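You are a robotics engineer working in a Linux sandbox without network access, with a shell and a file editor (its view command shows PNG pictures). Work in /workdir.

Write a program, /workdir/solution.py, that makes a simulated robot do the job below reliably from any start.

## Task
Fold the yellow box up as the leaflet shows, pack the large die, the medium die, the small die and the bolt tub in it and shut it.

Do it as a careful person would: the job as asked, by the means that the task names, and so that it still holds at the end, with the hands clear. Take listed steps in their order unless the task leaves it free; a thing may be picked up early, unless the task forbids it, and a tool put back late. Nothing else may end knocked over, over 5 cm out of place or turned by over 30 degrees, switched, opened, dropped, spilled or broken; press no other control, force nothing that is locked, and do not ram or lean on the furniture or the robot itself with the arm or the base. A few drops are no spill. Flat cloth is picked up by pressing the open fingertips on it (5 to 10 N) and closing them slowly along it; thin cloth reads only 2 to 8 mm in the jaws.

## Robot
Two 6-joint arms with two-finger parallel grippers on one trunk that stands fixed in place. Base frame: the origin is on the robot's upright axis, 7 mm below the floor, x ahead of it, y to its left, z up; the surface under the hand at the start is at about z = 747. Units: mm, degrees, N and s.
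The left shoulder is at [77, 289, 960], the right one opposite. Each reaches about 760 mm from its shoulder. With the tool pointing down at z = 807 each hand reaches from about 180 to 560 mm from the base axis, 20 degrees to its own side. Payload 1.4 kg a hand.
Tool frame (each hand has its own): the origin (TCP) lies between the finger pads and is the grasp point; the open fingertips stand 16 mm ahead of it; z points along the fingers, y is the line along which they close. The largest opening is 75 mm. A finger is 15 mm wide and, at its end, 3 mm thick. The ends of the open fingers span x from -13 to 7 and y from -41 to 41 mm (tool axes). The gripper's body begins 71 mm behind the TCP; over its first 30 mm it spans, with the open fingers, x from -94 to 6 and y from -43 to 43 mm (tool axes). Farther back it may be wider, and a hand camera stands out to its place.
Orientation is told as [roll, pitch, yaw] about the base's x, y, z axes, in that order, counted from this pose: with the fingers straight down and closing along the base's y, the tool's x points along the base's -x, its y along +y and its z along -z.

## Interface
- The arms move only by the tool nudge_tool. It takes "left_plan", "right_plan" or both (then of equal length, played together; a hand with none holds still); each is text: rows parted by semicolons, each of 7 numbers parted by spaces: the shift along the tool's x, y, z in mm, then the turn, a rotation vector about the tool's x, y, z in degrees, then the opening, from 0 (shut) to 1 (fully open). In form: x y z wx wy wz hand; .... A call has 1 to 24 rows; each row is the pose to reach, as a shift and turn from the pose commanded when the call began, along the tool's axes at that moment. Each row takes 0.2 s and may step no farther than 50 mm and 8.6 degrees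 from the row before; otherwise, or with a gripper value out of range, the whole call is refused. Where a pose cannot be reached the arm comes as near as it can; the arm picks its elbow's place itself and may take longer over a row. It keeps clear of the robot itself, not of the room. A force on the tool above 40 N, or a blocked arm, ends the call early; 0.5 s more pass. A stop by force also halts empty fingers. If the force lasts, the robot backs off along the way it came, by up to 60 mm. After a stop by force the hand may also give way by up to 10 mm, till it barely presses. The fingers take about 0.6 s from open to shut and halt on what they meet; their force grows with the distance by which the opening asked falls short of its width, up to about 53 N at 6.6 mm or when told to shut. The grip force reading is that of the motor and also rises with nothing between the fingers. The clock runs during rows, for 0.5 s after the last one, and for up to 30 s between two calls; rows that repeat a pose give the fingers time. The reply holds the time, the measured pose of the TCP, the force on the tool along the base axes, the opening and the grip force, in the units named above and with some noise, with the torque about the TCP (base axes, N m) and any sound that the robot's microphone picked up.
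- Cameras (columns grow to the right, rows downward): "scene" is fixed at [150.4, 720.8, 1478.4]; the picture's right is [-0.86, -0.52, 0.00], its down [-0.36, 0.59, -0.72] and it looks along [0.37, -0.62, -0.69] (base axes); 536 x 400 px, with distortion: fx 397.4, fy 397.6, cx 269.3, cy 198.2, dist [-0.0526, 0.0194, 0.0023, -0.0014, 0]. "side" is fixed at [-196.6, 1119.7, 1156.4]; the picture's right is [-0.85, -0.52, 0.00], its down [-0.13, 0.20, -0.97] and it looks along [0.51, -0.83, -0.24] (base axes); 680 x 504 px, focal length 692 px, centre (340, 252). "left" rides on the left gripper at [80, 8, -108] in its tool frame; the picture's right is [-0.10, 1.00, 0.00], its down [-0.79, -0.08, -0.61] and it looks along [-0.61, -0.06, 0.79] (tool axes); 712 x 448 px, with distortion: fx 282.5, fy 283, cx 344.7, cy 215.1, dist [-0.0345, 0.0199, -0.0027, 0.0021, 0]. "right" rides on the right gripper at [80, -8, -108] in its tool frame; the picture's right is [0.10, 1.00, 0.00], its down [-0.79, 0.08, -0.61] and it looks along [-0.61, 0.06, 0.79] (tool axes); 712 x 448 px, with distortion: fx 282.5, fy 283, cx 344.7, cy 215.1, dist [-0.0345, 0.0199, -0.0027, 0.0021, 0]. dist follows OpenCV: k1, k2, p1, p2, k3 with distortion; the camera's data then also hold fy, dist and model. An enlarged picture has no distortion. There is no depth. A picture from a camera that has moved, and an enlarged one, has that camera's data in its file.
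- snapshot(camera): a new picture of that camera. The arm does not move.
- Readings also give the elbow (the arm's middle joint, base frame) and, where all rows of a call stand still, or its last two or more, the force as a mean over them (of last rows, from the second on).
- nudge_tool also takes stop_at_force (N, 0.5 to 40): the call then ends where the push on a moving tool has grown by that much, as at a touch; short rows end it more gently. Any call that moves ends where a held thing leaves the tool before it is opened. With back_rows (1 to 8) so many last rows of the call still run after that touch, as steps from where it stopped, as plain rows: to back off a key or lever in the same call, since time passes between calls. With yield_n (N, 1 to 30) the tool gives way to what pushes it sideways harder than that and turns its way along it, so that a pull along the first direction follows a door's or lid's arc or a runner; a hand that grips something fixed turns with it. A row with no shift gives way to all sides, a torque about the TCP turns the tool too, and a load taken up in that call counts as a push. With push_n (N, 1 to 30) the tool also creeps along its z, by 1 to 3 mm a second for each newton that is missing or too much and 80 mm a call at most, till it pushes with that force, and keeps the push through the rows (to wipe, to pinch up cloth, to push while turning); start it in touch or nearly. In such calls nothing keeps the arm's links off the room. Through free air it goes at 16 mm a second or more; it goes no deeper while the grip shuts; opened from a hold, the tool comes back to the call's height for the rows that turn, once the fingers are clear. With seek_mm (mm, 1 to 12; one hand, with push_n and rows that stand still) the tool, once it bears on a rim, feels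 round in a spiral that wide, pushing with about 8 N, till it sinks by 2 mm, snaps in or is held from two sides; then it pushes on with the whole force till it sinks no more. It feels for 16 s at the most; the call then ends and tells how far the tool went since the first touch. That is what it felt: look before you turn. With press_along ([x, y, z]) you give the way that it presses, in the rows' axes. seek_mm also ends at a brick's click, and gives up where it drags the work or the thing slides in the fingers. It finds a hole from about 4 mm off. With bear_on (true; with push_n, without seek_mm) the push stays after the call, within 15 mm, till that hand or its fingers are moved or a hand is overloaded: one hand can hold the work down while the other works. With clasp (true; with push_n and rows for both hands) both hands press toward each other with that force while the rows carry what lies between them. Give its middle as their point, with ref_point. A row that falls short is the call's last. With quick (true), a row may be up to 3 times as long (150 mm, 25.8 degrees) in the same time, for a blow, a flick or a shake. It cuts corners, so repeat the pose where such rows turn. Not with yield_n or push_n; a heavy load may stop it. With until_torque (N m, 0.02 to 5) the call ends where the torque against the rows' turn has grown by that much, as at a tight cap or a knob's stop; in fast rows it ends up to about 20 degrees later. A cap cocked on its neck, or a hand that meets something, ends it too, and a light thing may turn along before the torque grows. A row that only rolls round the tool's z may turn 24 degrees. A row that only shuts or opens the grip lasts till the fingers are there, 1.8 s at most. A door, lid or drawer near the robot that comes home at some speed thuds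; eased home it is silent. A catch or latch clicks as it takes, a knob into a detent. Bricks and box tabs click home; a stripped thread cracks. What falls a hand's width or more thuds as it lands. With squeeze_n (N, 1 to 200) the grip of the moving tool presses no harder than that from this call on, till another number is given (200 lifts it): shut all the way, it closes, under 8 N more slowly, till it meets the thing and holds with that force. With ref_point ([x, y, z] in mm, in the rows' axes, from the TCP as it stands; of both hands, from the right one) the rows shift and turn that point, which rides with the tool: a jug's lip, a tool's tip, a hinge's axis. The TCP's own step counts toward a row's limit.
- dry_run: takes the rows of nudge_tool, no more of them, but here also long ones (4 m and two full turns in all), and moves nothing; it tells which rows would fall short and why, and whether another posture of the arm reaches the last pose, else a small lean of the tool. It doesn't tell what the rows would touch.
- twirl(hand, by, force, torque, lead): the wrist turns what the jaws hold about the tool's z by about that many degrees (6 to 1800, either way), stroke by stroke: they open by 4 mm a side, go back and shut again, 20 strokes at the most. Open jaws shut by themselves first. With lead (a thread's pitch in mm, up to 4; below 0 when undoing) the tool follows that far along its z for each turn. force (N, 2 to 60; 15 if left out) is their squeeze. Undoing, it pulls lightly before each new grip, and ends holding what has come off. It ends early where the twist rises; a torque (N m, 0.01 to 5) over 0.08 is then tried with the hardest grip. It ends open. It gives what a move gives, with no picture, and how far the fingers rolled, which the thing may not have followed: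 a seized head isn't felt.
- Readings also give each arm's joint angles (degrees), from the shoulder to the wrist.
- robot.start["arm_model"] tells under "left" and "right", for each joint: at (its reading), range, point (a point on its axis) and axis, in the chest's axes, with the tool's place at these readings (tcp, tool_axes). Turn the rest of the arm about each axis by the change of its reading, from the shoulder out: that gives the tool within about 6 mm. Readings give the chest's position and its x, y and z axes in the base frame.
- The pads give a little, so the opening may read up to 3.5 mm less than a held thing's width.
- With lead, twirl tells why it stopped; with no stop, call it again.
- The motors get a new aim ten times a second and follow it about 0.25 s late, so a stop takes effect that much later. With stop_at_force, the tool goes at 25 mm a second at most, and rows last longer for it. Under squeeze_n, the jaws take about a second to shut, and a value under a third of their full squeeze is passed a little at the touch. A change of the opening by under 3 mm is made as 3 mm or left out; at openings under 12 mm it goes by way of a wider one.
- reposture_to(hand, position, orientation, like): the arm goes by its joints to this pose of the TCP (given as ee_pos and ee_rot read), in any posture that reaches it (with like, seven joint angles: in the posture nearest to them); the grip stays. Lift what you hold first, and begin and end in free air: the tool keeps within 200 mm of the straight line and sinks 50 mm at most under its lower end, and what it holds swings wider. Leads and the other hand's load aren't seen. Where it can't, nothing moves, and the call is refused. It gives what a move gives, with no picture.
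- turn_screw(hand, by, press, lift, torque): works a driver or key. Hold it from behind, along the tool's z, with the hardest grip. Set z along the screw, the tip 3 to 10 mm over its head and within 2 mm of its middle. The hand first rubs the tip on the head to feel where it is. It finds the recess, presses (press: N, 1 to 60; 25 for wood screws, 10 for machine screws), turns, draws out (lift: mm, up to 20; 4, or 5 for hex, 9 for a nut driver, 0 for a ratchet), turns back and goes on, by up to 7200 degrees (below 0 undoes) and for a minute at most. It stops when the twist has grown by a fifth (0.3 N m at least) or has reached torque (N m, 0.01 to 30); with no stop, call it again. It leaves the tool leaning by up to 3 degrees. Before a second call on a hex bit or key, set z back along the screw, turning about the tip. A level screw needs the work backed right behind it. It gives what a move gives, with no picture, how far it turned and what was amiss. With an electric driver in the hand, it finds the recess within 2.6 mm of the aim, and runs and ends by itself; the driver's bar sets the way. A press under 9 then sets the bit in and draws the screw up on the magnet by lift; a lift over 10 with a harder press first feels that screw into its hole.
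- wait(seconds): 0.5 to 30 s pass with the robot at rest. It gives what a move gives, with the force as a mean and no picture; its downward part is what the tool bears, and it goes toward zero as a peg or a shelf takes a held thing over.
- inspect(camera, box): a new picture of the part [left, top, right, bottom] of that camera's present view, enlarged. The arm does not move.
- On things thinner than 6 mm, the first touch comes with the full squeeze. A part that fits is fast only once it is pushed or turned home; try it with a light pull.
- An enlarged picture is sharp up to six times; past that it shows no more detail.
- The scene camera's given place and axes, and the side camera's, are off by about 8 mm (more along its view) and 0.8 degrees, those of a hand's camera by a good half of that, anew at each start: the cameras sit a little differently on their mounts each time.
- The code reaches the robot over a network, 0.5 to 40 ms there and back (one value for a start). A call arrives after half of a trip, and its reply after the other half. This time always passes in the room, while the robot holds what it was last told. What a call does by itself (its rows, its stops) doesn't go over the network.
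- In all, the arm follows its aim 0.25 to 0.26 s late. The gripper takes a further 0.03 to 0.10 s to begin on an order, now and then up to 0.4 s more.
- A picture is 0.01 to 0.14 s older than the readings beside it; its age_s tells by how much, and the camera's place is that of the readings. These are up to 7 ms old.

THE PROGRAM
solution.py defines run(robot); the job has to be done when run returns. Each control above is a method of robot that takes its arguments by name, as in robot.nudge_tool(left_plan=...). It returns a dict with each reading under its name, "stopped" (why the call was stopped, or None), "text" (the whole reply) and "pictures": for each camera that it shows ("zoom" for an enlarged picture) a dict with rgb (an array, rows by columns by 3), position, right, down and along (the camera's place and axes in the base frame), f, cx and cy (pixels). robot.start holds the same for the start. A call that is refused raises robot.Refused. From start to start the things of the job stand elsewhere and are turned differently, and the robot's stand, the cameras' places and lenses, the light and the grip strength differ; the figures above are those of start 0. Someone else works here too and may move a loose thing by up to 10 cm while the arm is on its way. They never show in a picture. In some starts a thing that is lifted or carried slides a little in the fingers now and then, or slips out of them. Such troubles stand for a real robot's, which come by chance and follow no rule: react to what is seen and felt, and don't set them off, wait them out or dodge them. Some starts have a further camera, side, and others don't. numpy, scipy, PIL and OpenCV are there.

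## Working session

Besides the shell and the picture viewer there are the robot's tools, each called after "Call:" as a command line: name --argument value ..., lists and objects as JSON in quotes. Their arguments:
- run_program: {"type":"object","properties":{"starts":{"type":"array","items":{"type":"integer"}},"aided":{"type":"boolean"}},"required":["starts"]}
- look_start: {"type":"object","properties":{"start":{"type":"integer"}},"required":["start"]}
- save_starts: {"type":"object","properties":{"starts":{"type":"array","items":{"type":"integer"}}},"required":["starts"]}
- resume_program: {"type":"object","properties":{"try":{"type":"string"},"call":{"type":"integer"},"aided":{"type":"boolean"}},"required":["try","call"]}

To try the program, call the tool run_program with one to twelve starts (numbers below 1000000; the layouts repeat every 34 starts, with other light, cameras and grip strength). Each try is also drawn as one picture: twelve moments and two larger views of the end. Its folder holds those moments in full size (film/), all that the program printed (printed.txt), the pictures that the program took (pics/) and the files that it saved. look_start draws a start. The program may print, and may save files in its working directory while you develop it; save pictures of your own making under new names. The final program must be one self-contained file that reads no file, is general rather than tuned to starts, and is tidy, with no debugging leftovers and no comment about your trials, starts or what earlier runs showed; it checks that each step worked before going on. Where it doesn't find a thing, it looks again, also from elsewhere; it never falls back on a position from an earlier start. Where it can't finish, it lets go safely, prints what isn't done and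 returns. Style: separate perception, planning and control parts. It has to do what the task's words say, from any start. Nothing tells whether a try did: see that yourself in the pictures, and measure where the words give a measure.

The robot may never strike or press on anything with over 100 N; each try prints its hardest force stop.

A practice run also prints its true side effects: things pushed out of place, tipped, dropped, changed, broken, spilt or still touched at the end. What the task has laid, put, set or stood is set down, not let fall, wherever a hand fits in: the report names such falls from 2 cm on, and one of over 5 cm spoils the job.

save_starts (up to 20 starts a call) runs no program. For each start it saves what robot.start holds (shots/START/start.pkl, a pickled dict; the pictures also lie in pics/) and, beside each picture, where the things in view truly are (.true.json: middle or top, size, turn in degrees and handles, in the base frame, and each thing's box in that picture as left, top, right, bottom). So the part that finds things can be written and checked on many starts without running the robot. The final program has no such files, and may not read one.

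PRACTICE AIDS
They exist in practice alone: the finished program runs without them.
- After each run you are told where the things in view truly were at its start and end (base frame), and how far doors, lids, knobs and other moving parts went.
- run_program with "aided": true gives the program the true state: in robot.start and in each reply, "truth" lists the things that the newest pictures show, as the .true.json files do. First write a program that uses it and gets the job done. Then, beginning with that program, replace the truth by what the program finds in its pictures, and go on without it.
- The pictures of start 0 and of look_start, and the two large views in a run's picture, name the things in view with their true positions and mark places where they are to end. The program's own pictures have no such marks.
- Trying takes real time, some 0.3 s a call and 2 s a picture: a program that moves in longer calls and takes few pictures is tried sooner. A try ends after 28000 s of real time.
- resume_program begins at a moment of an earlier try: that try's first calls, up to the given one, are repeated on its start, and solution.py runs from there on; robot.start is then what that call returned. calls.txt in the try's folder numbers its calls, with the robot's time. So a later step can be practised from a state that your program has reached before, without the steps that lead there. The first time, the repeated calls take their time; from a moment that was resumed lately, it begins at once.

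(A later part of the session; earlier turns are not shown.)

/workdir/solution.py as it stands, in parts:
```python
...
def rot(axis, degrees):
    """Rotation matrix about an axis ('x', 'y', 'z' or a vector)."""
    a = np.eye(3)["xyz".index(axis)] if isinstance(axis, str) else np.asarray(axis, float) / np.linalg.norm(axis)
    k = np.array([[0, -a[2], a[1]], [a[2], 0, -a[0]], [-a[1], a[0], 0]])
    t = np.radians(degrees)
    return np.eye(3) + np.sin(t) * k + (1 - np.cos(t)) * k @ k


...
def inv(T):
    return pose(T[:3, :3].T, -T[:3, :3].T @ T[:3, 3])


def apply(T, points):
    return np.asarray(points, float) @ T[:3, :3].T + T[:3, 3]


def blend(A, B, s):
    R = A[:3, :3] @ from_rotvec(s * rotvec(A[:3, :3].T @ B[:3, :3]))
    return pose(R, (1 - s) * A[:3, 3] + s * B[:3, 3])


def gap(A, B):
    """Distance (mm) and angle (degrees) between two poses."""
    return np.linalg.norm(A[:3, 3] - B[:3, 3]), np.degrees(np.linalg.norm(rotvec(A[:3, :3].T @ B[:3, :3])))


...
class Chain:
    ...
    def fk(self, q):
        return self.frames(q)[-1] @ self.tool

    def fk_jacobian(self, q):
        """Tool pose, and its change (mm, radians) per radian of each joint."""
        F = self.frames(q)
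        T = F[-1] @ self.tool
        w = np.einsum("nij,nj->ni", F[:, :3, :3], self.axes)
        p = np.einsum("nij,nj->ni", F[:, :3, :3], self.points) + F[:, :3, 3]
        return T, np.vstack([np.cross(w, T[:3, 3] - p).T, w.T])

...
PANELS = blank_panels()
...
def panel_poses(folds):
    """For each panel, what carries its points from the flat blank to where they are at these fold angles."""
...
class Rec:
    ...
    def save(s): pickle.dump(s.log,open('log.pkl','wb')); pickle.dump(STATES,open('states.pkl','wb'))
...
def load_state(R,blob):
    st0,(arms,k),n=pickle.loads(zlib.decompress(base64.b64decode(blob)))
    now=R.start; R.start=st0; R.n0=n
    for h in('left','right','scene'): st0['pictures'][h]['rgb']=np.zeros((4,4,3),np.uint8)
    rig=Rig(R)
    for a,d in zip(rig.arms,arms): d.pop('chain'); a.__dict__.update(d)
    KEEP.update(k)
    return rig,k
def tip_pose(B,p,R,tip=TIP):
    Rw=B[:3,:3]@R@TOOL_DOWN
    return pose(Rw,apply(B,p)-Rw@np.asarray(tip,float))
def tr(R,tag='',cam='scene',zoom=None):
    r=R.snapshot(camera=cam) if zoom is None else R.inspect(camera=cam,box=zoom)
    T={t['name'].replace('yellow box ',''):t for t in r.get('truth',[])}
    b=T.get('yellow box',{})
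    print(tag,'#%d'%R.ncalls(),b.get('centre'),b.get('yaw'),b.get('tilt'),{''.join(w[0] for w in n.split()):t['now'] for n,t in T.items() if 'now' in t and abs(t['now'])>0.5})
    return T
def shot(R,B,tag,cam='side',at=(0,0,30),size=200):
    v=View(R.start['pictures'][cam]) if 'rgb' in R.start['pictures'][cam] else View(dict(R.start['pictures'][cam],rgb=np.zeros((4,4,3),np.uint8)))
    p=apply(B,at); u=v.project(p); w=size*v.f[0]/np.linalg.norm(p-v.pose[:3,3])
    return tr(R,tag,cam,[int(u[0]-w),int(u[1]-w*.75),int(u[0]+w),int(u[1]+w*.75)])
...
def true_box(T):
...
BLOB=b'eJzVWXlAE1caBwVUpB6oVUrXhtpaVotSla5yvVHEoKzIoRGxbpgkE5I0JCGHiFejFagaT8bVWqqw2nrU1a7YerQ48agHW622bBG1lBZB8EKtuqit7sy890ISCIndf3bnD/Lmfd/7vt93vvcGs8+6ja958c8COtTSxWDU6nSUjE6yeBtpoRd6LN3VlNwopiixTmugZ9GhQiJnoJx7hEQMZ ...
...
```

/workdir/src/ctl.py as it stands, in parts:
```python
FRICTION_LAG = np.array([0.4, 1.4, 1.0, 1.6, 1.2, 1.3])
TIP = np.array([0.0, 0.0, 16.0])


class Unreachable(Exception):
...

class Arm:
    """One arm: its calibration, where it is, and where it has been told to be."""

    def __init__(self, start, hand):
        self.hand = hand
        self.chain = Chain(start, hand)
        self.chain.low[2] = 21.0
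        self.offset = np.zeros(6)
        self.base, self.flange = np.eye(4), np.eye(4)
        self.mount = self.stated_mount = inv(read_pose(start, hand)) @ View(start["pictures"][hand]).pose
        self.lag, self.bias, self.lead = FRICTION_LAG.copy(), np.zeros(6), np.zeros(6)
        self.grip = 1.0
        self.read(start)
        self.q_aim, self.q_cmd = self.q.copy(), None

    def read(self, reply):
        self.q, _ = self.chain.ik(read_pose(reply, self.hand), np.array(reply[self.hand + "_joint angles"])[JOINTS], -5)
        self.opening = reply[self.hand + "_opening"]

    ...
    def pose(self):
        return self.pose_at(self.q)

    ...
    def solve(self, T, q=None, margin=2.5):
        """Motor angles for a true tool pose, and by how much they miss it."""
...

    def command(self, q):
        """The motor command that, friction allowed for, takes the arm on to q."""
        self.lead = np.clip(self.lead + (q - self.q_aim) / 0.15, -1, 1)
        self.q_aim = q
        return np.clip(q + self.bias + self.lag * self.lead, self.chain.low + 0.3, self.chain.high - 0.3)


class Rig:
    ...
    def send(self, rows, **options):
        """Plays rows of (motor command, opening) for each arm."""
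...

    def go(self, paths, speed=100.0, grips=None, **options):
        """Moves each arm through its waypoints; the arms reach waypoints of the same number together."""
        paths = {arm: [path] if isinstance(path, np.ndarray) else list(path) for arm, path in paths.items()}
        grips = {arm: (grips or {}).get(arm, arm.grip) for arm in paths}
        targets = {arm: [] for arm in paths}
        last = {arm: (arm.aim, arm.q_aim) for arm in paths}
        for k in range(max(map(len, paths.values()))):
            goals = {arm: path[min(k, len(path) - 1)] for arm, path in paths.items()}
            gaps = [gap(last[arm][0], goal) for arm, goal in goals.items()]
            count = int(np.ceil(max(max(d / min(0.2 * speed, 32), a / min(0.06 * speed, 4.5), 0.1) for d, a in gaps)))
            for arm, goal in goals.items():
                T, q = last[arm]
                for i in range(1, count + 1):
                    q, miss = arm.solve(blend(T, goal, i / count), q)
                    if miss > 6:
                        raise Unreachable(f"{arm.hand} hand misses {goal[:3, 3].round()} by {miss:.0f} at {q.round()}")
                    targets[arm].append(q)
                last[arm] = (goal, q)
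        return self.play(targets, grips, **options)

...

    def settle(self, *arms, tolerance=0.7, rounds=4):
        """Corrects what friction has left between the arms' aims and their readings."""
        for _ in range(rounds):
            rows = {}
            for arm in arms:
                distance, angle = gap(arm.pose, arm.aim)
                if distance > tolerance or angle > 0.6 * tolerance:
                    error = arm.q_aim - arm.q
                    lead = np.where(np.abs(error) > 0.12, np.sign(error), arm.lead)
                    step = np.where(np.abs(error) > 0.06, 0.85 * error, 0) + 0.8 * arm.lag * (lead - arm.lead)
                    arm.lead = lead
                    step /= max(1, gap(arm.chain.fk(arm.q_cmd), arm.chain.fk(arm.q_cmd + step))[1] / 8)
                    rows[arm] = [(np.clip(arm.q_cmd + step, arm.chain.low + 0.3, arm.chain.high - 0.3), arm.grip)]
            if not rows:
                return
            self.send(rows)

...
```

```bash
cd /workdir; cat src/percept.py; cat tmp/dev.py tmp/state.py tmp/build.py tmp/lib.py tmp/logv.py tmp/last.sh
```

```text
def yellow_mask(rgb):
    hsv = cv2.cvtColor(cv2.GaussianBlur(rgb, (3, 3), 0), cv2.COLOR_RGB2HSV)
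    return (hsv[..., 0] >= 13) & (hsv[..., 0] <= 34) & (hsv[..., 1] > 135) & (hsv[..., 2] > 125)


def yellowness(rgb):
    a = rgb.astype(np.float32)
    return np.minimum(a[..., 0], 1.25 * a[..., 1]) - a[..., 2]


def level_pose(x, y, z, yaw):
    return pose(rot("z", yaw), (x, y, z))


def yaw_of(T):
    return np.degrees(np.arctan2(T[1, 0], T[0, 0]))


def nudged(x):
    """Pose of a small turn (degrees) and shift (mm)."""
    return pose(from_rotvec(np.radians(x[:3])), x[3:6])


def search_blank(view, z, yaws=np.arange(-180, 180, 3.0), cell=4.0):
    """Coarse pose of the flat blank on the level z, and the share of it that shows yellow."""
    xs, ys = np.arange(-100, 1100, cell), np.arange(-550, 850, cell)
    grid = np.stack([*np.meshgrid(xs, ys), np.full((len(ys), len(xs)), z)], -1)
    pixels = view.project(grid)
    seen = sample(yellow_mask(view.rgb).astype(np.float32), pixels) * view.inside(pixels)
    seen = seen.astype(np.float32)
    radius = int(330 / cell)
    best = (-1e9, None)
    for yaw in yaws:
        shape = np.zeros((2 * radius + 1,) * 2, np.uint8)
        for panel in PANELS.values():
            corners = np.array(panel[3]) @ rot("z", yaw)[:2, :2].T / cell + radius
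            cv2.fillPoly(shape, [np.round(corners * 16).astype(np.int32)], 1, shift=4)
        halo = cv2.dilate(shape, np.ones((9, 9), np.uint8))
        kernel = (2.0 * shape - halo).astype(np.float32) / shape.sum()
        score = cv2.filter2D(seen, -1, kernel, borderType=cv2.BORDER_CONSTANT)
        row, col = np.unravel_index(score.argmax(), score.shape)
        if score[row, col] > best[0]:
            best = (score[row, col], level_pose(xs[col], ys[row], z, yaw))
    return best[1], best[0]


def match_outline(view, image, camera, points, normals, reach):
    """For points on a rim, the nearest pixels where yellow ends, the rim's normal in the picture, and which were found."""
    u = view.project(points, camera)
    along = view.project(points + 0.5 * np.cross([0, 0, 1], normals), camera) - u
    across = np.c_[along[:, 1], -along[:, 0]] / (np.linalg.norm(along, axis=1)[:, None] + 1e-9)
    across *= np.sign((across * (view.project(points + 0.5 * normals, camera) - u)).sum(1))[:, None]
    steps = np.arange(-reach - 2, reach + 2.01, 0.5)
    profile = sample(image, u[:, None] + across[:, None] * steps[None, :, None])
    drop = profile[:, :-4] - profile[:, 4:]
    k, rows = drop[:, 1:-1].argmax(1) + 1, np.arange(len(u))
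    a, b, c = drop[rows, k - 1], drop[rows, k], drop[rows, k + 1]
    offset = steps[2:-2][k] + 0.5 * np.clip(0.5 * (a - c) / np.minimum(a - 2 * b + c, -1e-6), -1, 1)
    found = u + across * offset[:, None]
    strong = b > 0.18 * np.percentile(image, 97)
    return found, across, view.inside(found, 4) & strong & (k > 1) & (k < drop.shape[1] - 2)


def solve_robust(residual, x, scale, prior, rounds=4):
    """Gauss-Newton with Cauchy weights; prior is the weight that draws each unknown to zero."""
    x = np.array(x, float)
    for _ in range(rounds):
        r = residual(x)
        J = np.array([(residual(x + 0.02 * e) - r) / 0.02 for e in np.eye(len(x))]).T
        w = 1 / (1 + (r / scale) ** 2)
        H = (J.T * w) @ J + np.diag(prior ** 2)
        x -= np.linalg.solve(H, (J.T * w) @ r + prior ** 2 * x)
    return x, H


def fit_camera_to_blank(view, camera, reaches=(30, 20, 12, 6, 3, 2), hidden=None, use=None):
    """Refines the camera's pose in the box frame on the flat blank's outline. Gives pose, inlier count, information."""
    image = yellowness(view.rgb)
    use = np.ones(len(EDGE_POINT), bool) if use is None else use
    points, normals = EDGE_POINT[use], EDGE_NORMAL[use]
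    for reach in reaches:
        found, across, ok = match_outline(view, image, camera, points, normals, reach)
        if hidden is not None:
            ok &= sample(hidden, found) < 0.5
        if ok.sum() < 20:
            return camera, 0, np.zeros((6, 6))

        def residual(x):
            return ((view.project(points[ok], camera @ nudged(x)) - found[ok]) * across[ok]).sum(1)
        x, H = solve_robust(residual, np.zeros(6), reach / 6, np.array([2, 2, 2, 0.4, 0.4, 0.4]) * reach / 30)
        inliers = int((np.abs(residual(x)) < 0.6).sum())
        camera = camera @ nudged(x)
    return camera, inliers, H


def find_fingertips(view):
    """Pixels of the two open fingertips in a hand camera's enlarged picture, or None."""
    value = cv2.GaussianBlur(view.rgb.max(2).astype(np.float32), (0, 0), 0.8)
    low, high = np.percentile(value, [4, 80])
    if high < 1.8 * low + 15:
        return None
    _, labels = cv2.connectedComponents((value < 0.55 * low + 0.45 * high).astype(np.uint8))
    tips = []
    for column in (0.1, 0.92):
        label = labels[-3, int(column * view.width)]
        if label == 0:
            return None
        rows, cols = np.nonzero(labels == label)
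        top = rows <= rows.min() + 3
        tips.append((cols[top].mean(), rows.min() - 0.5))
    return np.array(tips)
import pickle
np.set_printoptions(precision=1,suppress=True,linewidth=200)
class Rec:
    def __init__(s,robot): s.r=robot; s.n0=0; s.start=robot.start; s.Refused=robot.Refused; s.log=[('start',{},s.strip(robot.start))]
    def strip(s,r):
        d={k:v for k,v in r.items() if k not in('pictures','text')}
        d['pictures']={c:{k:v for k,v in p.items() if k!='rgb'} for c,p in r.get('pictures',{}).items()}
        return d
    def __getattr__(s,n):
        f=getattr(s.r,n)
        def g(**k):
            s.log.append((n,k,{})); r=f(**k); s.log[-1]=(n,k,s.strip(r))
            for key in r:
                if key not in KNOWN and n not in('snapshot','inspect') and not key.startswith(('left_','right_')) and 'joints allow' not in key: print('  [%d]'%s.ncalls(),key,r[key])
            return r
        return g
    def ncalls(s): return s.n0+sum(1 for l in s.log if l[0] not in('note','start'))
    def note(s,**k): s.log.append(('note',k,None))
    def save(s): pickle.dump(s.log,open('log.pkl','wb')); pickle.dump(STATES,open('states.pkl','wb'))
KNOWN={'stopped','text','t','chest position','chest axes','truth','pictures'}
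import base64,zlib
def dump_state(rig,**k):
    pickle.dump(([dict(a.__dict__,chain=None) for a in rig.arms],k),open('state_%d.pkl'%rig.robot.ncalls(),'wb')); print('STATE at call',rig.robot.ncalls())
import copy
STATES={}; KEEP={}
_send=Rig.send
def _send2(self,*a,**k):
    r=_send(self,*a,**k)
    if hasattr(self.robot,'ncalls'): STATES[self.robot.ncalls()]=copy.deepcopy(([dict(a.__dict__,chain=None) for a in self.arms],dict(KEEP)))
    return r
Rig.send=_send2
def load_state(R,blob):
    st0,(arms,k),n=pickle.loads(zlib.decompress(base64.b64decode(blob)))
    now=R.start; R.start=st0; R.n0=n
    for h in('left','right','scene'): st0['pictures'][h]['rgb']=np.zeros((4,4,3),np.uint8)
    rig=Rig(R)
    for a,d in zip(rig.arms,arms): d.pop('chain'); a.__dict__.update(d)
    KEEP.update(k)
    return rig,k
def tip_pose(B,p,R,tip=TIP):
    Rw=B[:3,:3]@R@TOOL_DOWN
    return pose(Rw,apply(B,p)-Rw@np.asarray(tip,float))
def tr(R,tag='',cam='scene',zoom=None):
    r=R.snapshot(camera=cam) if zoom is None else R.inspect(camera=cam,box=zoom)
    T={t['name'].replace('yellow box ',''):t for t in r.get('truth',[])}
    b=T.get('yellow box',{})
    print(tag,'#%d'%R.ncalls(),b.get('centre'),b.get('yaw'),b.get('tilt'),{''.join(w[0] for w in n.split()):t['now'] for n,t in T.items() if 'now' in t and abs(t['now'])>0.5})
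    return T
def shot(R,B,tag,cam='side',at=(0,0,30),size=200):
    v=View(R.start['pictures'][cam]) if 'rgb' in R.start['pictures'][cam] else View(dict(R.start['pictures'][cam],rgb=np.zeros((4,4,3),np.uint8)))
    p=apply(B,at); u=v.project(p); w=size*v.f[0]/np.linalg.norm(p-v.pose[:3,3])
    return tr(R,tag,cam,[int(u[0]-w),int(u[1]-w*.75),int(u[0]+w),int(u[1]+w*.75)])
def where(rig,B,tag=''):
    print(tag,*['%s tip %s dev %s op %.0f'%(a.hand[0],apply(inv(B)@a.pose,TIP).round(1),(apply(inv(B)@a.pose,TIP)-apply(inv(B)@a.aim,TIP)).round(1),a.opening) for a in rig.arms])
HINGE={'left side':(-86.5,0),'right side':(86.5,0),'front wall':(0,-71.5),'back wall':(0,71.5)}
def true_box(T):
    b=T['yellow box']; c=np.array(b['centre'],float); yaw=b['yaw']
    a=[(np.array(HINGE[n]),np.array(T[n]['pivot'][:2])-c[:2]) for n in HINGE if n in T]
    if len(a)>1:
        A=np.array([x[0] for x in a]); P=np.array([x[1] for x in a]); A=np.vstack([A,[0,0]]); P=np.vstack([P,[0,0]])
        Am,Pm=A.mean(0),P.mean(0); H=(A-Am).T@(P-Pm); y2=np.degrees(np.arctan2(H[0,1]-H[1,0],H[0,0]+H[1,1]))
        yaw=np.clip(y2,yaw-.5,yaw+.5) if abs(y2-yaw)<5 else yaw
        c[:2]+=Pm-rot('z',yaw)[:2,:2]@Am
    return level_pose(c[0],c[1],c[2]-1.5,yaw)
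"""build.py exp.py [run call]: concatenates src + dev + experiment, embedding a saved state."""
import sys,pickle,base64,zlib,glob,os
os.chdir('/workdir')
parts=open('src/ORDER').read().split()
s=''.join(open(f'src/{p}.py').read()+'\n\n' for p in parts)+open('tmp/dev.py').read()+open('tmp/state.py').read()
if len(sys.argv)>2:
    d=glob.glob(f'runs/{sys.argv[2]}_*')[0]; n=int(sys.argv[3]); seed=d.split('start')[-1].split('_')[0]
    st=[pickle.load(open(f,'rb'))[0][2] for f in sorted(glob.glob(f'runs/*_start{seed}/log.pkl')+glob.glob(f'runs/*_start{seed}_*/log.pkl'))]
    st=[x for x in st if x.get('t')==0][0]
    if os.path.exists(f'{d}/state_{n}.pkl'): S=pickle.load(open(f'{d}/state_{n}.pkl','rb'))
    else:
        A=pickle.load(open(f'{d}/states.pkl','rb')); S=A[max(k for k in A if k<=n)]
    s+='BLOB=%r\n'%base64.b64encode(zlib.compress(pickle.dumps((st,S,n))))
open('solution.py','w').write(s+open('tmp/'+sys.argv[1]).read())
compile(open('solution.py').read(),'s','exec')
import json,pickle,glob,os,sys
from PIL import Image
for _f in open('/workdir/src/ORDER').read().split():
    if os.path.exists(f'/workdir/src/{_f}.py'): exec(open(f'/workdir/src/{_f}.py').read())
sys.path.insert(0,'/workdir/tmp')
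from truth import truth,start
from mont import mont
np.set_printoptions(precision=1,suppress=True,linewidth=200)
def loadpic(f):
    d=json.load(open(f[:-4]+'.json')); d['rgb']=np.array(Image.open(f).convert('RGB')); return d
def loadview(f): return View(loadpic(f))
def save(a,f='/workdir/tmp/m.png'): Image.fromarray(a).save(f)
exec(open('/workdir/tmp/state.py').read())
class Fake:
    def __init__(s,st): s.start=st
def offline(run,n):
    d=glob.glob(f'/workdir/runs/{run}_*')[0]; seed=int(d.split('start')[-1].split('_')[0])
    rig=Rig(Fake(start(seed%34))); arms,k=pickle.load(open(f'{d}/state_{n}.pkl','rb'))
    for a,dd in zip(rig.arms,arms): dd.pop('chain'); a.__dict__.update(dd)
    return rig,k
def clr(rig,TL,TR,ol=75,orr=0):
    ql,ml=rig.left.solve(TL); qr,mr=rig.right.solve(TR)
    return round(clearance(arm_balls(rig.left,ql,ol),arm_balls(rig.right,qr,orr))),round(ml),round(mr)
from lib import *
run=sys.argv[1]; d=glob.glob(f'/workdir/runs/{run}_*')[0]
S=pickle.load(open(d+'/states.pkl','rb')); log=[l for l in pickle.load(open(d+'/log.pkl','rb')) if l[0] not in('note','start')]
seed=int(d.split('start')[-1].split('_')[0]); rig=Rig(Fake(start(seed%34)))
n0=min(S)-1-[l[0] for l in log].index('nudge_tool')
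lo,hi=(int(sys.argv[2]),int(sys.argv[3])) if len(sys.argv)>3 else (0,9999)
for n in sorted(S):
    if not lo<=n<=hi: continue
    arms,k=S[n]; B=k['B']; r=log[n-n0-1][2]; s='%d'%n
    for a,dd in zip(rig.arms,arms):
        dd=dict(dd); dd.pop('chain'); a.__dict__.update(dd)
        p=apply(inv(B)@a.pose,TIP)
        s+=' | %s %s dev %s F %s op %.0f'%(a.hand[0],p,p-apply(inv(B)@a.aim,TIP),B[:3,:3].T@np.array(r[a.hand+'_wrist_force']),a.opening)
    print(s)
#!/bin/bash
# montage of the zoom pictures of the newest run: last.sh cols width [sed range]
cd /workdir/runs/$(ls /workdir/runs | sort -n | tail -1)
python3 /workdir/tmp/mont.py $1 $2 $(ls pics/*zoom.png | sed -n "${3:-1,\$}p")
```

```bash
cd /workdir; cat tmp/e3.py; echo -------; cat tmp/e4.py; echo ------; cat tmp/a9.py; ls runs; python3 -c "
import json;print(json.dumps(json.load(open('shots/10/pics/000_scene.true.json'))))" 2>/dev/null | head -c 5000; ls shots/10 shots/10/pics
```

```text
def run(robot):
    R=Rec(robot)
    try:
        rig=Rig(R); L,Rr=rig.arms
        v=View(robot.start['pictures']['scene']); B,sc=search_blank(v,741)
        B=B@pose(p=(0,0,-3))
        for a in rig.arms: rig.anchor(a)
        S=[]
        def sight(a):
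            v=rig.look(a); cam,n,H=fit_camera_to_blank(v,inv(B)@v.pose)
            if n>150: S.append((a,a.q.copy(),cam))
        for a,views in ((L,[(-40,0,90,0,10,0),(-60,30,70,-40,0,15),(20,20,80,-70,0,0),(30,-20,70,-70,-15,-15),(-60,-40,70,30,0,-15),(-50,0,130,0,-20,0)]),
                        (Rr,[(-60,-30,70,40,0,15),(-40,-40,70,0,-5,5),(0,-60,70,70,-10,0),(30,-60,70,70,-15,-15),(-60,-60,70,-10,0,15),(-50,-40,130,0,-20,0)])):
            for k,(x,y,z,yaw,p,r) in enumerate(views):
                try: rig.go({a:tip_pose(B,(x,y,z),rot('z',yaw)@rot('y',p)@rot('x',r))},160)
                except Unreachable as e: print(e); continue
                if k==0: calibrate_mount(rig,a)
                sight(a)
                B,res=calibrate_arms(S,B)
            rig.go({a:tip_pose(B,(-30,220 if a is L else -200,150),np.eye(3))},160)
        print(len(res),np.abs(res*[1.5,1.5,1.5,.35,.35,.35]).max(0)); print(B[:3,3],yaw_of(B),L.offset,Rr.offset)
        T=tr(R)
        dump_state(rig,B=B,M=B@inv(true_box(T)))
    finally: R.save()
-------
def run(robot):
    R=Rec(robot)
    try:
        rig,k=load_state(R,BLOB); B=k['B']; M=k['M']; L,Rr=rig.arms
        B=M@true_box(tr(R)); KEEP['B']=B
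        H=lambda z: tip_pose(B,(25,-50,z),rot('x',38))
        rig.go({Rr:H(15)},60); rig.go({Rr:H(-28)},60)
        t=35;s=12
        def Q(phi,push=0):
            c,sn=np.cos(np.radians(phi)),np.sin(np.radians(phi))
            r=(48 if phi<90-t else 48-s)-push
            return tip_pose(B,(-86.5-r*c-1.5*sn,30,1.5+r*sn-1.5*c),rot('y',-t)@rot('z',-90),(0,-37.5,16-(s if phi<90-t else 0)))
        def wh(tag,pic=True): 
            T=inv(B)@L.pose; print(tag,'t',rig.reply['t'],apply(T,(0,-37.5,16)),rig.reply['left_wrist_force'],end=' ')
            shot(R,B,'',at=(-70,0,20),size=100)
        rig.go({L:Q(30,-25)},60)
        rig.go({L:Q(17,-10)},60); wh('pre')
        rig.go({L:Q(20,4)},40); wh('in')
        rig.go({L:[Q(p,4) for p in (25,35,45,54,65)]},40); wh('65')
        for top in (90,110,130,150):
            rig.go({L:[Q(p,4) for p in np.arange(65,top+1,5)]},40); wh(top)
            rig.take(R.wait(seconds=10)); wh('held')
            rig.go({L:[Q(p,2) for p in np.arange(top,30,-10)]},60); wh('back')
            rig.go({L:[Q(p,2) for p in (45,54,65)]},60)
    finally: R.save()
------
from lib import *
def top(s,cam,cell=3.0):
    st=start(s); v=View(st['pictures'][cam]); t=truth(s); b=t['yellow box']; z=b['centre'][2]-1.5
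    xs=np.arange(900,50,-cell); ys=np.arange(650,-400,-cell)
    g=np.stack([*np.meshgrid(xs,ys,indexing='ij'),np.full((len(xs),len(ys)),z)],-1)
    u=v.project(g); im=(sample(v.rgb,u)*v.inside(u)[...,None]).astype(np.uint8).copy()
    px=lambda p:(int((650-p[1])/cell),int((900-p[0])/cell))
    for sy in(300,-300): cv2.circle(im,px((60,sy)),int(530/cell),(0,255,255),1)
    cv2.putText(im,'%d: %d,%d y%d'%(s,*b['centre'][:2],b['yaw']),(2,12),0,0.45,(255,0,255),1)
    return im
a=int(sys.argv[1])
ims=[top(s,'scene') for s in range(a,min(a+20,34))]
while len(ims)%5: ims.append(ims[0]*0)
save(np.vstack([np.hstack(ims[i:i+5]) for i in range(0,len(ims),5)]))
003_start0
004_start0
005_start0
006_start10
007_start10
008_start10
009_start10
010_start10
011_start10
012_start10
013_start10
014_start10
015_start10
016_start10
017_start10
018_start10
019_start10
020_start10
021_start10
022_start10
023_start10
024_start10
025_start10
026_start10
027_start10
028_start10
029_start10
{"time_s": 0.0, "things": [{"name": "yellow box", "centre": [433.0, 79.0, 733.0], "size": [173.0, 143.0, 3.0], "yaw": 8.0, "tilt": 0, "foot_top_z": [731.0, 734.0], "box": [234, 216, 313, 257]}, {"name": "large die", "centre": [606.0, -165.0, 748.0], "size": [46.0, 46.0, 33.0], "yaw": -45.0, "tilt": 0, "foot_top_z": [731.0, 764.0], "box": [242, 167, 258, 183]}, {"name": "yellow box inside", "top": [433.0, 81.0, 734.0], "size": [146.0, 106.0], "yaw": 8.0}, {"name": "medium die", "centre": [403.0, -212.0, 746.0], "size": [39.0, 39.0, 30.0], "yaw": 47.0, "tilt": 0, "foot_top_z": [731.0, 761.0], "box": [312, 173, 326, 187]}, {"name": "small die", "centre": [490.0, -215.0, 745.0], "size": [34.0, 34.0, 28.0], "yaw": 85.0, "tilt": 0, "foot_top_z": [731.0, 759.0], "box": [286, 168, 297, 182]}, {"name": "bolt tub", "centre":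 [366.0, -135.0, 747.0], "size": [40.0, 40.0, 31.0], "yaw": 47.0, "tilt": 0, "foot_top_z": [731.0, 762.0], "box": [317, 187, 332, 203]}, {"name": "yellow box left side", "centre": [324.0, 64.0, 733.0], "moves": "turns", "axis": [-0.14, 0.99, 0.0], "pivot": [348.0, 68.0, 733.0], "now": 0.0, "shut_open": [90.0, 0.0], "box": [304, 225, 332, 260]}, {"name": "yellow box left front ear", "centre": [337.0, -32.0, 733.0], "handles": [[350.0, -53.0, 733.0]], "moves": "turns", "axis": [-0.99, -0.14, 0.0], "pivot": [332.0, -3.0, 733.0], "now": -0.0, "shut_open": [90.0, 0.0], "box": [314, 212, 332, 226]}, {"name": "yellow box left back ear", "centre": [311.0, 159.0, 733.0], "handles": [[318.0, 180.0, 733.0]], "moves": "turns", "axis": [0.99, 0.14, 0.0], "pivot": [314.0, 132.0, 733.0], "now": 0.0, "shut_open": [90.0, 0.0], "box": [301, 256, 323, 273]}, {"name": "yellow box front wall", "centre": [446.0, -15.0, 733.0], "moves": "turns", "axis": [-0.99, -0.14, 0.0], "pivot": [443.0, 9.0, 733.0], "now": -0.0, "shut_open": [90.0, 0.0], "box": [249, 206, 317, 224]}, {"name": "yellow box wall top", "centre": [450.0, -43.0, 733.0], "moves": "turns", "axis": [-0.99, -0.14, 0.0], "pivot": [450.0, -39.0, 733.0], "now": -0.0, "shut_open": [90.0, 0.0], "box": [255, 205, 315, 214]}, {"name": "yellow box back wall", "centre": [420.0, 174.0, 733.0], "moves": "turns", "axis": [0.99, 0.14, 0.0], "pivot": [424.0, 150.0, 733.0], "now": -0.0, "shut_open": [90.0, 0.0], "box": [228, 246, 303, 270]}, {"name": "yellow box inner wall", "centre": [454.0, -69.0, 733.0], "handles": [[456.0, -85.0, 733.0]], "moves": "turns", "axis": [-0.99, -0.14, 0.0], "pivot": [451.0, -46.0, 733.0], "now": 0.0, "shut_open": [90.0, 0.0], "box": [256, 197, 317, 212]}, {"name": "yellow box left lid wing", "centre": [309.0, 253.0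, 733.0], "handles": [[293.0, 263.0, 733.0]], "moves": "turns", "axis": [-0.14, 0.99, 0.0], "pivot": [327.0, 253.0, 733.0], "now": 0.0, "shut_open": [90.0, 0.0], "box": [288, 271, 312, 307]}, {"name": "yellow box lid", "centre": [408.0, 264.0, 733.0], "moves": "turns", "axis": [0.99, 0.14, 0.0], "pivot": [417.0, 198.0, 733.0], "now": -0.0, "shut_open": [90.0, 0.0], "box": [211, 259, 298, 310]}, {"name": "yellow box right side", "centre": [543.0, 94.0, 733.0], "moves": "turns", "axis": [0.14, -0.99, 0.0], "pivot": [519.0, 91.0, 733.0], "now": 0.0, "shut_open": [90.0, 0.0], "box": [215, 214, 249, 246]}]}
shots/10:
pics
start.pkl

shots/10/pics:
000_left.json
000_left.png
000_left.true.json
000_right.json
000_right.png
000_right.true.json
000_scene.json
000_scene.png
000_scene.true.json
000_side.json
000_side.png
000_side.true.json
```

View /workdir/start0/pics/000_scene.png

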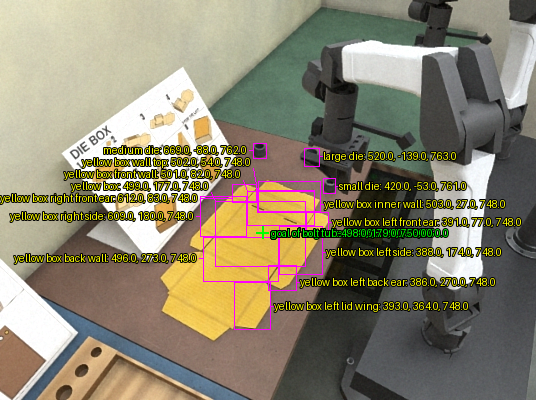

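View /workdir/tmp/leaf.png

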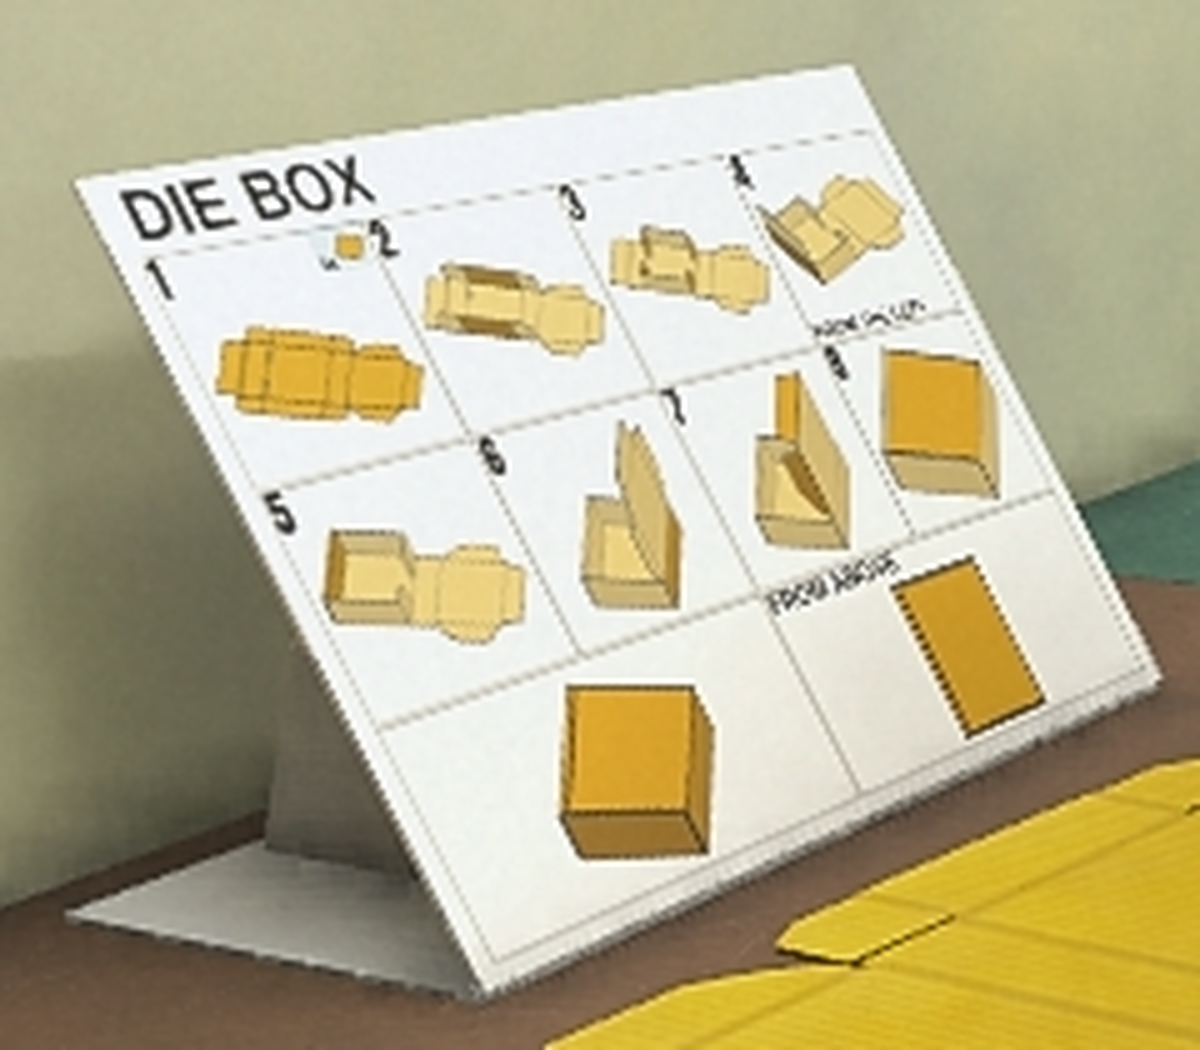

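```bash
cd /workdir; python3 - <<'E'
s=open('src/ctl.py').read()
s=s.replace('''TIP = np.array([0.0, 0.0, 16.0])
''','''STIFFNESS = np.array([75.0, 75.0, 75.0, 13.0, 13.0, 10.0])
TIP = np.array([0.0, 0.0, 16.0])
JAWS = 75.0
''')
s=s.replace('''class Arm:
''','''class Step:
    """A waypoint: tool pose, jaw width (None keeps it), and the force (N) and torque (N m) that the fingertips exert."""

    def __init__(self, T, width=None, force=(0, 0, 0), torque=(0, 0, 0)):
        self.T, self.width, self.load = T, width, np.r_[force, torque].astype(float)


class Arm:
''')
s=s.replace('''        self.grip = 1.0
''','''        self.grip, self.load = 1.0, np.zeros(6)
''')
s=s.replace('''    def command(self, q):
        """The motor command that, friction allowed for, takes the arm on to q."""
        self.lead = np.clip(self.lead + (q - self.q_aim) / 0.15, -1, 1)
        self.q_aim = q
        return np.clip(q + self.bias + self.lag * self.lead, self.chain.low + 0.3, self.chain.high - 0.3)
''','''    def give(self, q, load):
        """How far (degrees) the soft joints give way under a load at the fingertips."""
        T, J = self.chain.fk_jacobian(q)
        torque = load[3:] + np.cross(T[:3, :3] @ TIP / 1000, load[:3])
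        return np.degrees((J[:3].T @ load[:3] / 1000 + J[3:].T @ torque) / STIFFNESS)

    def command(self, q, load):
        """The motor command that, friction and load allowed for, takes the arm on to q."""
        self.lead = np.clip(self.lead + (q - self.q_aim) / 0.15, -1, 1)
        self.q_aim, self.load = q, load
        q = q + self.bias + self.lag * self.lead + self.give(q, load)
        return np.clip(q, self.chain.low + 0.3, self.chain.high - 0.3)
''')
a=s.index('    def go(self'); b=s.index('    def settle(')
s=s[:a]+'''    def go(self, paths, speed=100.0, **options):
        """Moves each arm through its waypoints; the arms reach waypoints of the same number together."""
        paths = {arm: [s if isinstance(s, Step) else Step(s) for s in (path if isinstance(path, list) else [path])]
                 for arm, path in paths.items()}
        targets = {arm: [] for arm in paths}
        last = {arm: (arm.aim, arm.q_aim, arm.grip, arm.load) for arm in paths}
        for k in range(max(map(len, paths.values()))):
            goals = {arm: path[min(k, len(path) - 1)] for arm, path in paths.items()}
            gaps = [(*gap(last[arm][0], goal.T), np.linalg.norm((goal.load - last[arm][3])[:3])) for arm, goal in goals.items()]
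            count = int(np.ceil(max(max(d / min(0.2 * speed, 32), a / min(0.06 * speed, 4.5), f / 4, 0.1) for d, a, f in gaps)))
            for arm, goal in goals.items():
                T, q, grip, load = last[arm]
                new_grip = grip if goal.width is None else float(np.clip(goal.width / JAWS, 0, 1))
                for s in np.arange(1, count + 1) / count:
                    q, miss = arm.solve(blend(T, goal.T, s), q)
                    if miss > 6:
                        raise Unreachable(f"{arm.hand} hand misses {goal.T[:3, 3].round()} by {miss:.0f} at {q.round()}")
                    targets[arm].append((q, grip + s * (new_grip - grip), load + s * (goal.load - load)))
                last[arm] = (goal.T, q, new_grip, goal.load)
        return self.play(targets, **options)

    def play(self, targets, **options):
        rows = {arm: [] for arm in targets}
        previous = {arm: arm.q_cmd for arm in targets}
        for k in range(len(next(iter(targets.values())))):
            commands = {arm: arm.command(steps[k][0], steps[k][2]) for arm, steps in targets.items()}
            gaps = [gap(arm.chain.fk(previous[arm]), arm.chain.fk(q)) for arm, q in commands.items()]
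            parts = int(max(max(d / 45, a / 8) for d, a in gaps)) + 1
            for arm, q in commands.items():
                rows[arm] += [(previous[arm] + (q - previous[arm]) * i / parts, targets[arm][k][1]) for i in range(1, parts + 1)]
            previous = commands
        return self.send(rows, **options)

'''+s[b:]
open('src/ctl.py','w').write(s)
E
cat > tmp/f1.py <<'E'
def hinge_frame(B,name,along=0,folds={}):
    parent,pt,ax,_=PANELS[name]
    P=B@panel_poses(folds)[parent]
    h=np.array([*ax,0.]); up=np.array([0,0,1.]); out=np.cross(up,h)
    p=np.array([*pt,1.5])+np.abs(h)*along
    return P@pose(np.array([out,-h,up]).T,p)   # x out, z up, folding turns about -y
def hand_at(H,p,lean,flip,tip=(0,0,16),beta=0):
    """tip: (x, outward, z) in hand"""
    c=np.array([np.cos(np.radians(lean)),0,np.sin(np.radians(lean))]); z=rot(c,beta)@np.array([c[2],0,-c[0]]); y=flip*c
    R=np.array([np.cross(y,z),y,z]).T
    return H@pose(R,np.array([p[0],0,p[1]])-R@np.array([tip[0],tip[1]*flip,tip[2]]))
def un(phi):
    c,s=np.cos(np.radians(phi)),np.sin(np.radians(phi)); return np.array([c,s]),np.array([-s,c])
def two_point(H,L,phi,lean,s,flip,press=3,extra=0):
    u,n=un(phi); E=L*u-1.5*n; r=np.radians(phi-lean)
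    w=min(75,(3+s*np.cos(r))/np.sin(r)+extra)
    return Step(hand_at(H,E,lean,flip,(0,w/2,16-s)),w if w>4 else 0,force=(0,0,-press))
def face(H,d,phi,flip,width=None,press=3,beta=0):
    u,n=un(phi); return Step(hand_at(H,d*u,phi-90,flip,beta=beta),width,force=(0,0,-press))
def rep(R,rig,B,H,tag,pic=True,**k):
    a=k.pop('arm',rig.left); T=inv(H)@a.pose; A=inv(H)@a.aim
    print(tag,'tip',apply(T,TIP),'dev',apply(T,TIP)-apply(A,TIP),'op',a.opening,'ff',rig.reply[a.hand+'_finger_force'],'F',H[:3,:3].T@np.array(rig.reply[a.hand+'_wrist_force']),end=' ')
    return shot(R,B,'',at=k.get('at',(-70,0,30)),size=k.get('size',100))
E
cat > tmp/e5.py <<'E'
exec_f1
def run(robot):
    R=Rec(robot)
    try:
        rig,k=load_state(R,BLOB); B=k['B']; M=k['M']; L,Rr=rig.arms
        rig.go({Rr:[pose(p=(0,0,60))@Rr.aim,tip_pose(B,(-30,-220,150),np.eye(3))]},120)
        T=tr(R); B=M@true_box(T); KEEP['B']=B; phi0=T['left side']['now']
        H=hinge_frame(B,'near_side'); f=-1
        rig.go({L:[Step(hand_at(H,(-2,40),0,f,(0,-30,16)),60)]},80); rig.settle(L)
        rig.go({L:[Step(hand_at(H,(-2,1.5),0,f,(0,-30,16)),60,force=(0,0,-2))]},40)
        rep(R,rig,B,H,'down')
        s=48.2*np.sin(np.radians(phi0))-3
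        rig.go({L:two_point(H,48.2,phi0,0,s,f)},30); rep(R,rig,B,H,'touch')
        for a,b in ((24,40),(40,60),(60,75),(75,90)):
            rig.go({L:[two_point(H,48.2,p,0,s,f) for p in np.linspace(a,b,7)]},30); rep(R,rig,B,H,b)
        rig.go({L:face(H,48-s,90,f,20,0)},30); rig.go({L:face(H,48-s,90,f,75,0)},30); rep(R,rig,B,H,'open')
    finally: R.save()
E
sed -i 's/^open(.solution.py.,.w.).write(s+open(.tmp\/.+sys.argv\[1\]).read())/import re\ne=re.sub(r"^exec_(\\w+)$",lambda m:open("tmp\/"+m.group(1)+".py").read(),open("tmp\/"+sys.argv[1]).read(),flags=re.M)\nopen("solution.py","w").write(s+e)/' tmp/build.py; tail -5 tmp/build.py; python3 tmp/build.py e5.py 027 102
```

```text
    s+='BLOB=%r\n'%base64.b64encode(zlib.compress(pickle.dumps((st,S,n))))
import re
e=re.sub(r"^exec_(\w+)$",lambda m:open("tmp/"+m.group(1)+".py").read(),open("tmp/"+sys.argv[1]).read(),flags=re.M)
open("solution.py","w").write(s+e)
compile(open('solution.py').read(),'s','exec')
```

Call:
resume_program --try "027_start10" --call 102 --aided true

```text
start 10: the program ran to its end; ended at 183 s after 22 calls; force stops 0; side effects: none; picture: runs/030_start10/film.png
truly, at the start (base frame, mm): yellow box middle [433.0, 79.0, 733.0], turned 8.0 degrees; large die middle [606.0, -165.0, 748.0], turned -45.0 degrees; yellow box inside top [433.0, 81.0, 734.0], turned 8.0 degrees; medium die middle [403.0, -212.0, 746.0], turned 47.0 degrees; small die middle [490.0, -215.0, 745.0], turned 85.0 degrees; bolt tub middle [366.0, -135.0, 747.0], turned 47.0 degrees; yellow box left side middle [324.0, 64.0, 733.0], turned to 0.0 degrees (shut 90.0, open 0.0); yellow box left front ear middle [337.0, -32.0, 733.0], turned to -0.0 degrees (shut 90.0, open 0.0);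 yellow box left back ear middle [311.0, 159.0, 733.0], turned to 0.0 degrees (shut 90.0, open 0.0); yellow box front wall middle [446.0, -15.0, 733.0], turned to -0.0 degrees (shut 90.0, open 0.0); yellow box wall top middle [450.0, -43.0, 733.0], turned to -0.0 degrees (shut 90.0, open 0.0); yellow box back wall middle [420.0, 174.0, 733.0], turned to -0.0 degrees (shut 90.0, open 0.0); yellow box inner wall middle [454.0, -69.0, 733.0], turned to 0.0 degrees (shut 90.0, open 0.0); yellow box left lid wing middle [309.0, 253.0, 733.0], turned to 0.0 degrees (shut 90.0, open 0.0); yellow box lid middle [408.0, 264.0, 733.0], turned to -0.0 degrees (shut 90.0, open 0.0); yellow box right side middle [543.0, 94.0, 733.0], turned to 0.0 degrees (shut 90.0, open 0.0)
truly, at the end (base frame, mm): yellow box middle [465.0, 88.0, 733.0], turned 9.0 degrees; large die middle [606.0, -165.0, 748.0], turned -45.0 degrees; yellow box inside top [464.0, 89.0, 734.0], turned 9.0 degrees; medium die middle [403.0, -212.0, 746.0], turned 47.0 degrees; small die middle [490.0, -215.0, 745.0], turned 85.0 degrees; bolt tub middle [366.0, -135.0, 747.0], turned 47.0 degrees; yellow box left side middle [358.0, 72.0, 745.0], turned to 29.8 degrees (shut 90.0, open 0.0); yellow box left back ear middle [344.0, 166.0, 745.0], turned to -0.0 degrees (shut 90.0, open 0.0); yellow box left front ear middle [373.0, -25.0, 745.0], turned to -0.0 degrees (shut 90.0, open 0.0); yellow box back wall middle [450.0, 182.0, 733.0], turned to -0.0 degrees (shut 90.0, open 0.0); yellow box front wall middle [479.0, -7.0, 733.0], turned to 0.0 degrees (shut 90.0, open 0.0); yellow box wall top middle [483.0, -34.0, 733.0], turned to -0.0 degrees (shut 90.0, open 0.0); yellow box inner wall middle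 [487.0, -61.0, 733.0], turned to -0.0 degrees (shut 90.0, open 0.0); yellow box left lid wing middle [337.0, 260.0, 733.0], turned to 0.0 degrees (shut 90.0, open 0.0); yellow box lid middle [437.0, 272.0, 733.0], turned to 0.0 degrees (shut 90.0, open 0.0); yellow box right side middle [574.0, 104.0, 733.0], turned to 0.7 degrees (shut 90.0, open 0.0)
truly, parts that move: yellow box left side turns from 90 (shut) to 0 (open) degrees: 0 at the start, 0 to 59.1 on the way, 29.8 at the end; yellow box left front ear turns from 90 (shut) to 0 (open) degrees: -0 at the start, -0 to -0 on the way, -0 at the end; yellow box left back ear turns from 90 (shut) to 0 (open) degrees: 0 at the start, 0 to 0 on the way, -0 at the end; yellow box front wall turns from 90 (shut) to 0 (open) degrees: -0 at the start, -0 to 0.1 on the way, 0 at the end; yellow box wall top turns from 90 (shut) to 0 (open) degrees: -0 at the start, -0 to -0 on the way, -0 at the end; yellow box back wall turns from 90 (shut) to 0 (open) degrees: -0 at the start, -0 to -0 on the way, -0 at the end; yellow box inner wall turns from 90 (shut) to 0 (open) degrees: 0 at the start, 0 to 0 on the way, -0 at the end; yellow box left lid wing turns from 90 (shut) to 0 (open) degrees: 0 at the start, 0 to 0 on the way, 0 at the end
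 #104 [436.0, 82.0, 733.0] 8.0 0 {'ls': 21.1}
down tip [31.3 -3.5  3. ] dev [ 3.3 -3.5  1.5] op 59.6 ff 0.0 F [1.3 0.4 6.6]  #111 [436.0, 82.0, 733.0] 8.0 0 {'ls': 21.1}
touch tip [25.1 -4.8  3. ] dev [ 2.4 -4.8  1.4] op 47.0 ff 0.1 F [ 3.7 -2.4  4.7]  #113 [435.0, 81.0, 733.0] 8.0 0 {'ls': 21.1}
40 tip [28.2 -5.5 15. ] dev [ 1.2 -5.5 -0.5] op 24.8 ff 5.1 F [-0.3  0.6 -0.9]  #115 [437.0, 83.0, 733.0] 8.0 0 {'ls': 36.0}
60 tip [20.6 -7.3 24.1] dev [ 1.  -7.3 -2.5] op 15.2 ff 9.4 F [ 1.6  0.3 -0.9]  #117 [440.0, 84.0, 733.0] 8.0 0 {'ls': 49.3}
75 tip [11.  -6.6 29.1] dev [ 0.6 -6.6 -2.8] op 10.4 ff 9.8 F [ 4.4 -3.5  2.2]  #119 [447.0, 84.0, 733.0] 8.0 0 {'ls': 58.1, 'rs': 0.7}
90 tip [ 2.7 -6.8 29.8] dev [ 2.7 -6.8 -4.1] op 10.4 ff 8.6 F [ 5.5 -4.   1. ]  #121 [454.0, 86.0, 733.0] 8.0 0 {'ls': 59.1, 'rs': 0.7}
open tip [-1.2 -3.9 32.1] dev [-1.2 -3.9 -1.5] op 75.1 ff 0.0 F [-1.1  1.   0. ]  #124 [465.0, 88.0, 733.0] 9.0 0 {'ls': 29.8, 'rs': 0.7}
```

```bash
cd /workdir; grep -n squeeze runs/030_start10/calls.txt | tail -3 | cut -c1-200; sed -i 's/rig.go({L:\[Step(hand_at(H,(-2,40),0,f,(0,-30,16)),60)\]},80)/rig.go({L:[Step(hand_at(H,(-2,40),0,f,(0,-30,16)),60)]},80,squeeze_n=200)/' tmp/e5.py; grep -c squeeze tmp/e5.py; python3 tmp/build.py e5.py 027 102
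```

```text
1
```

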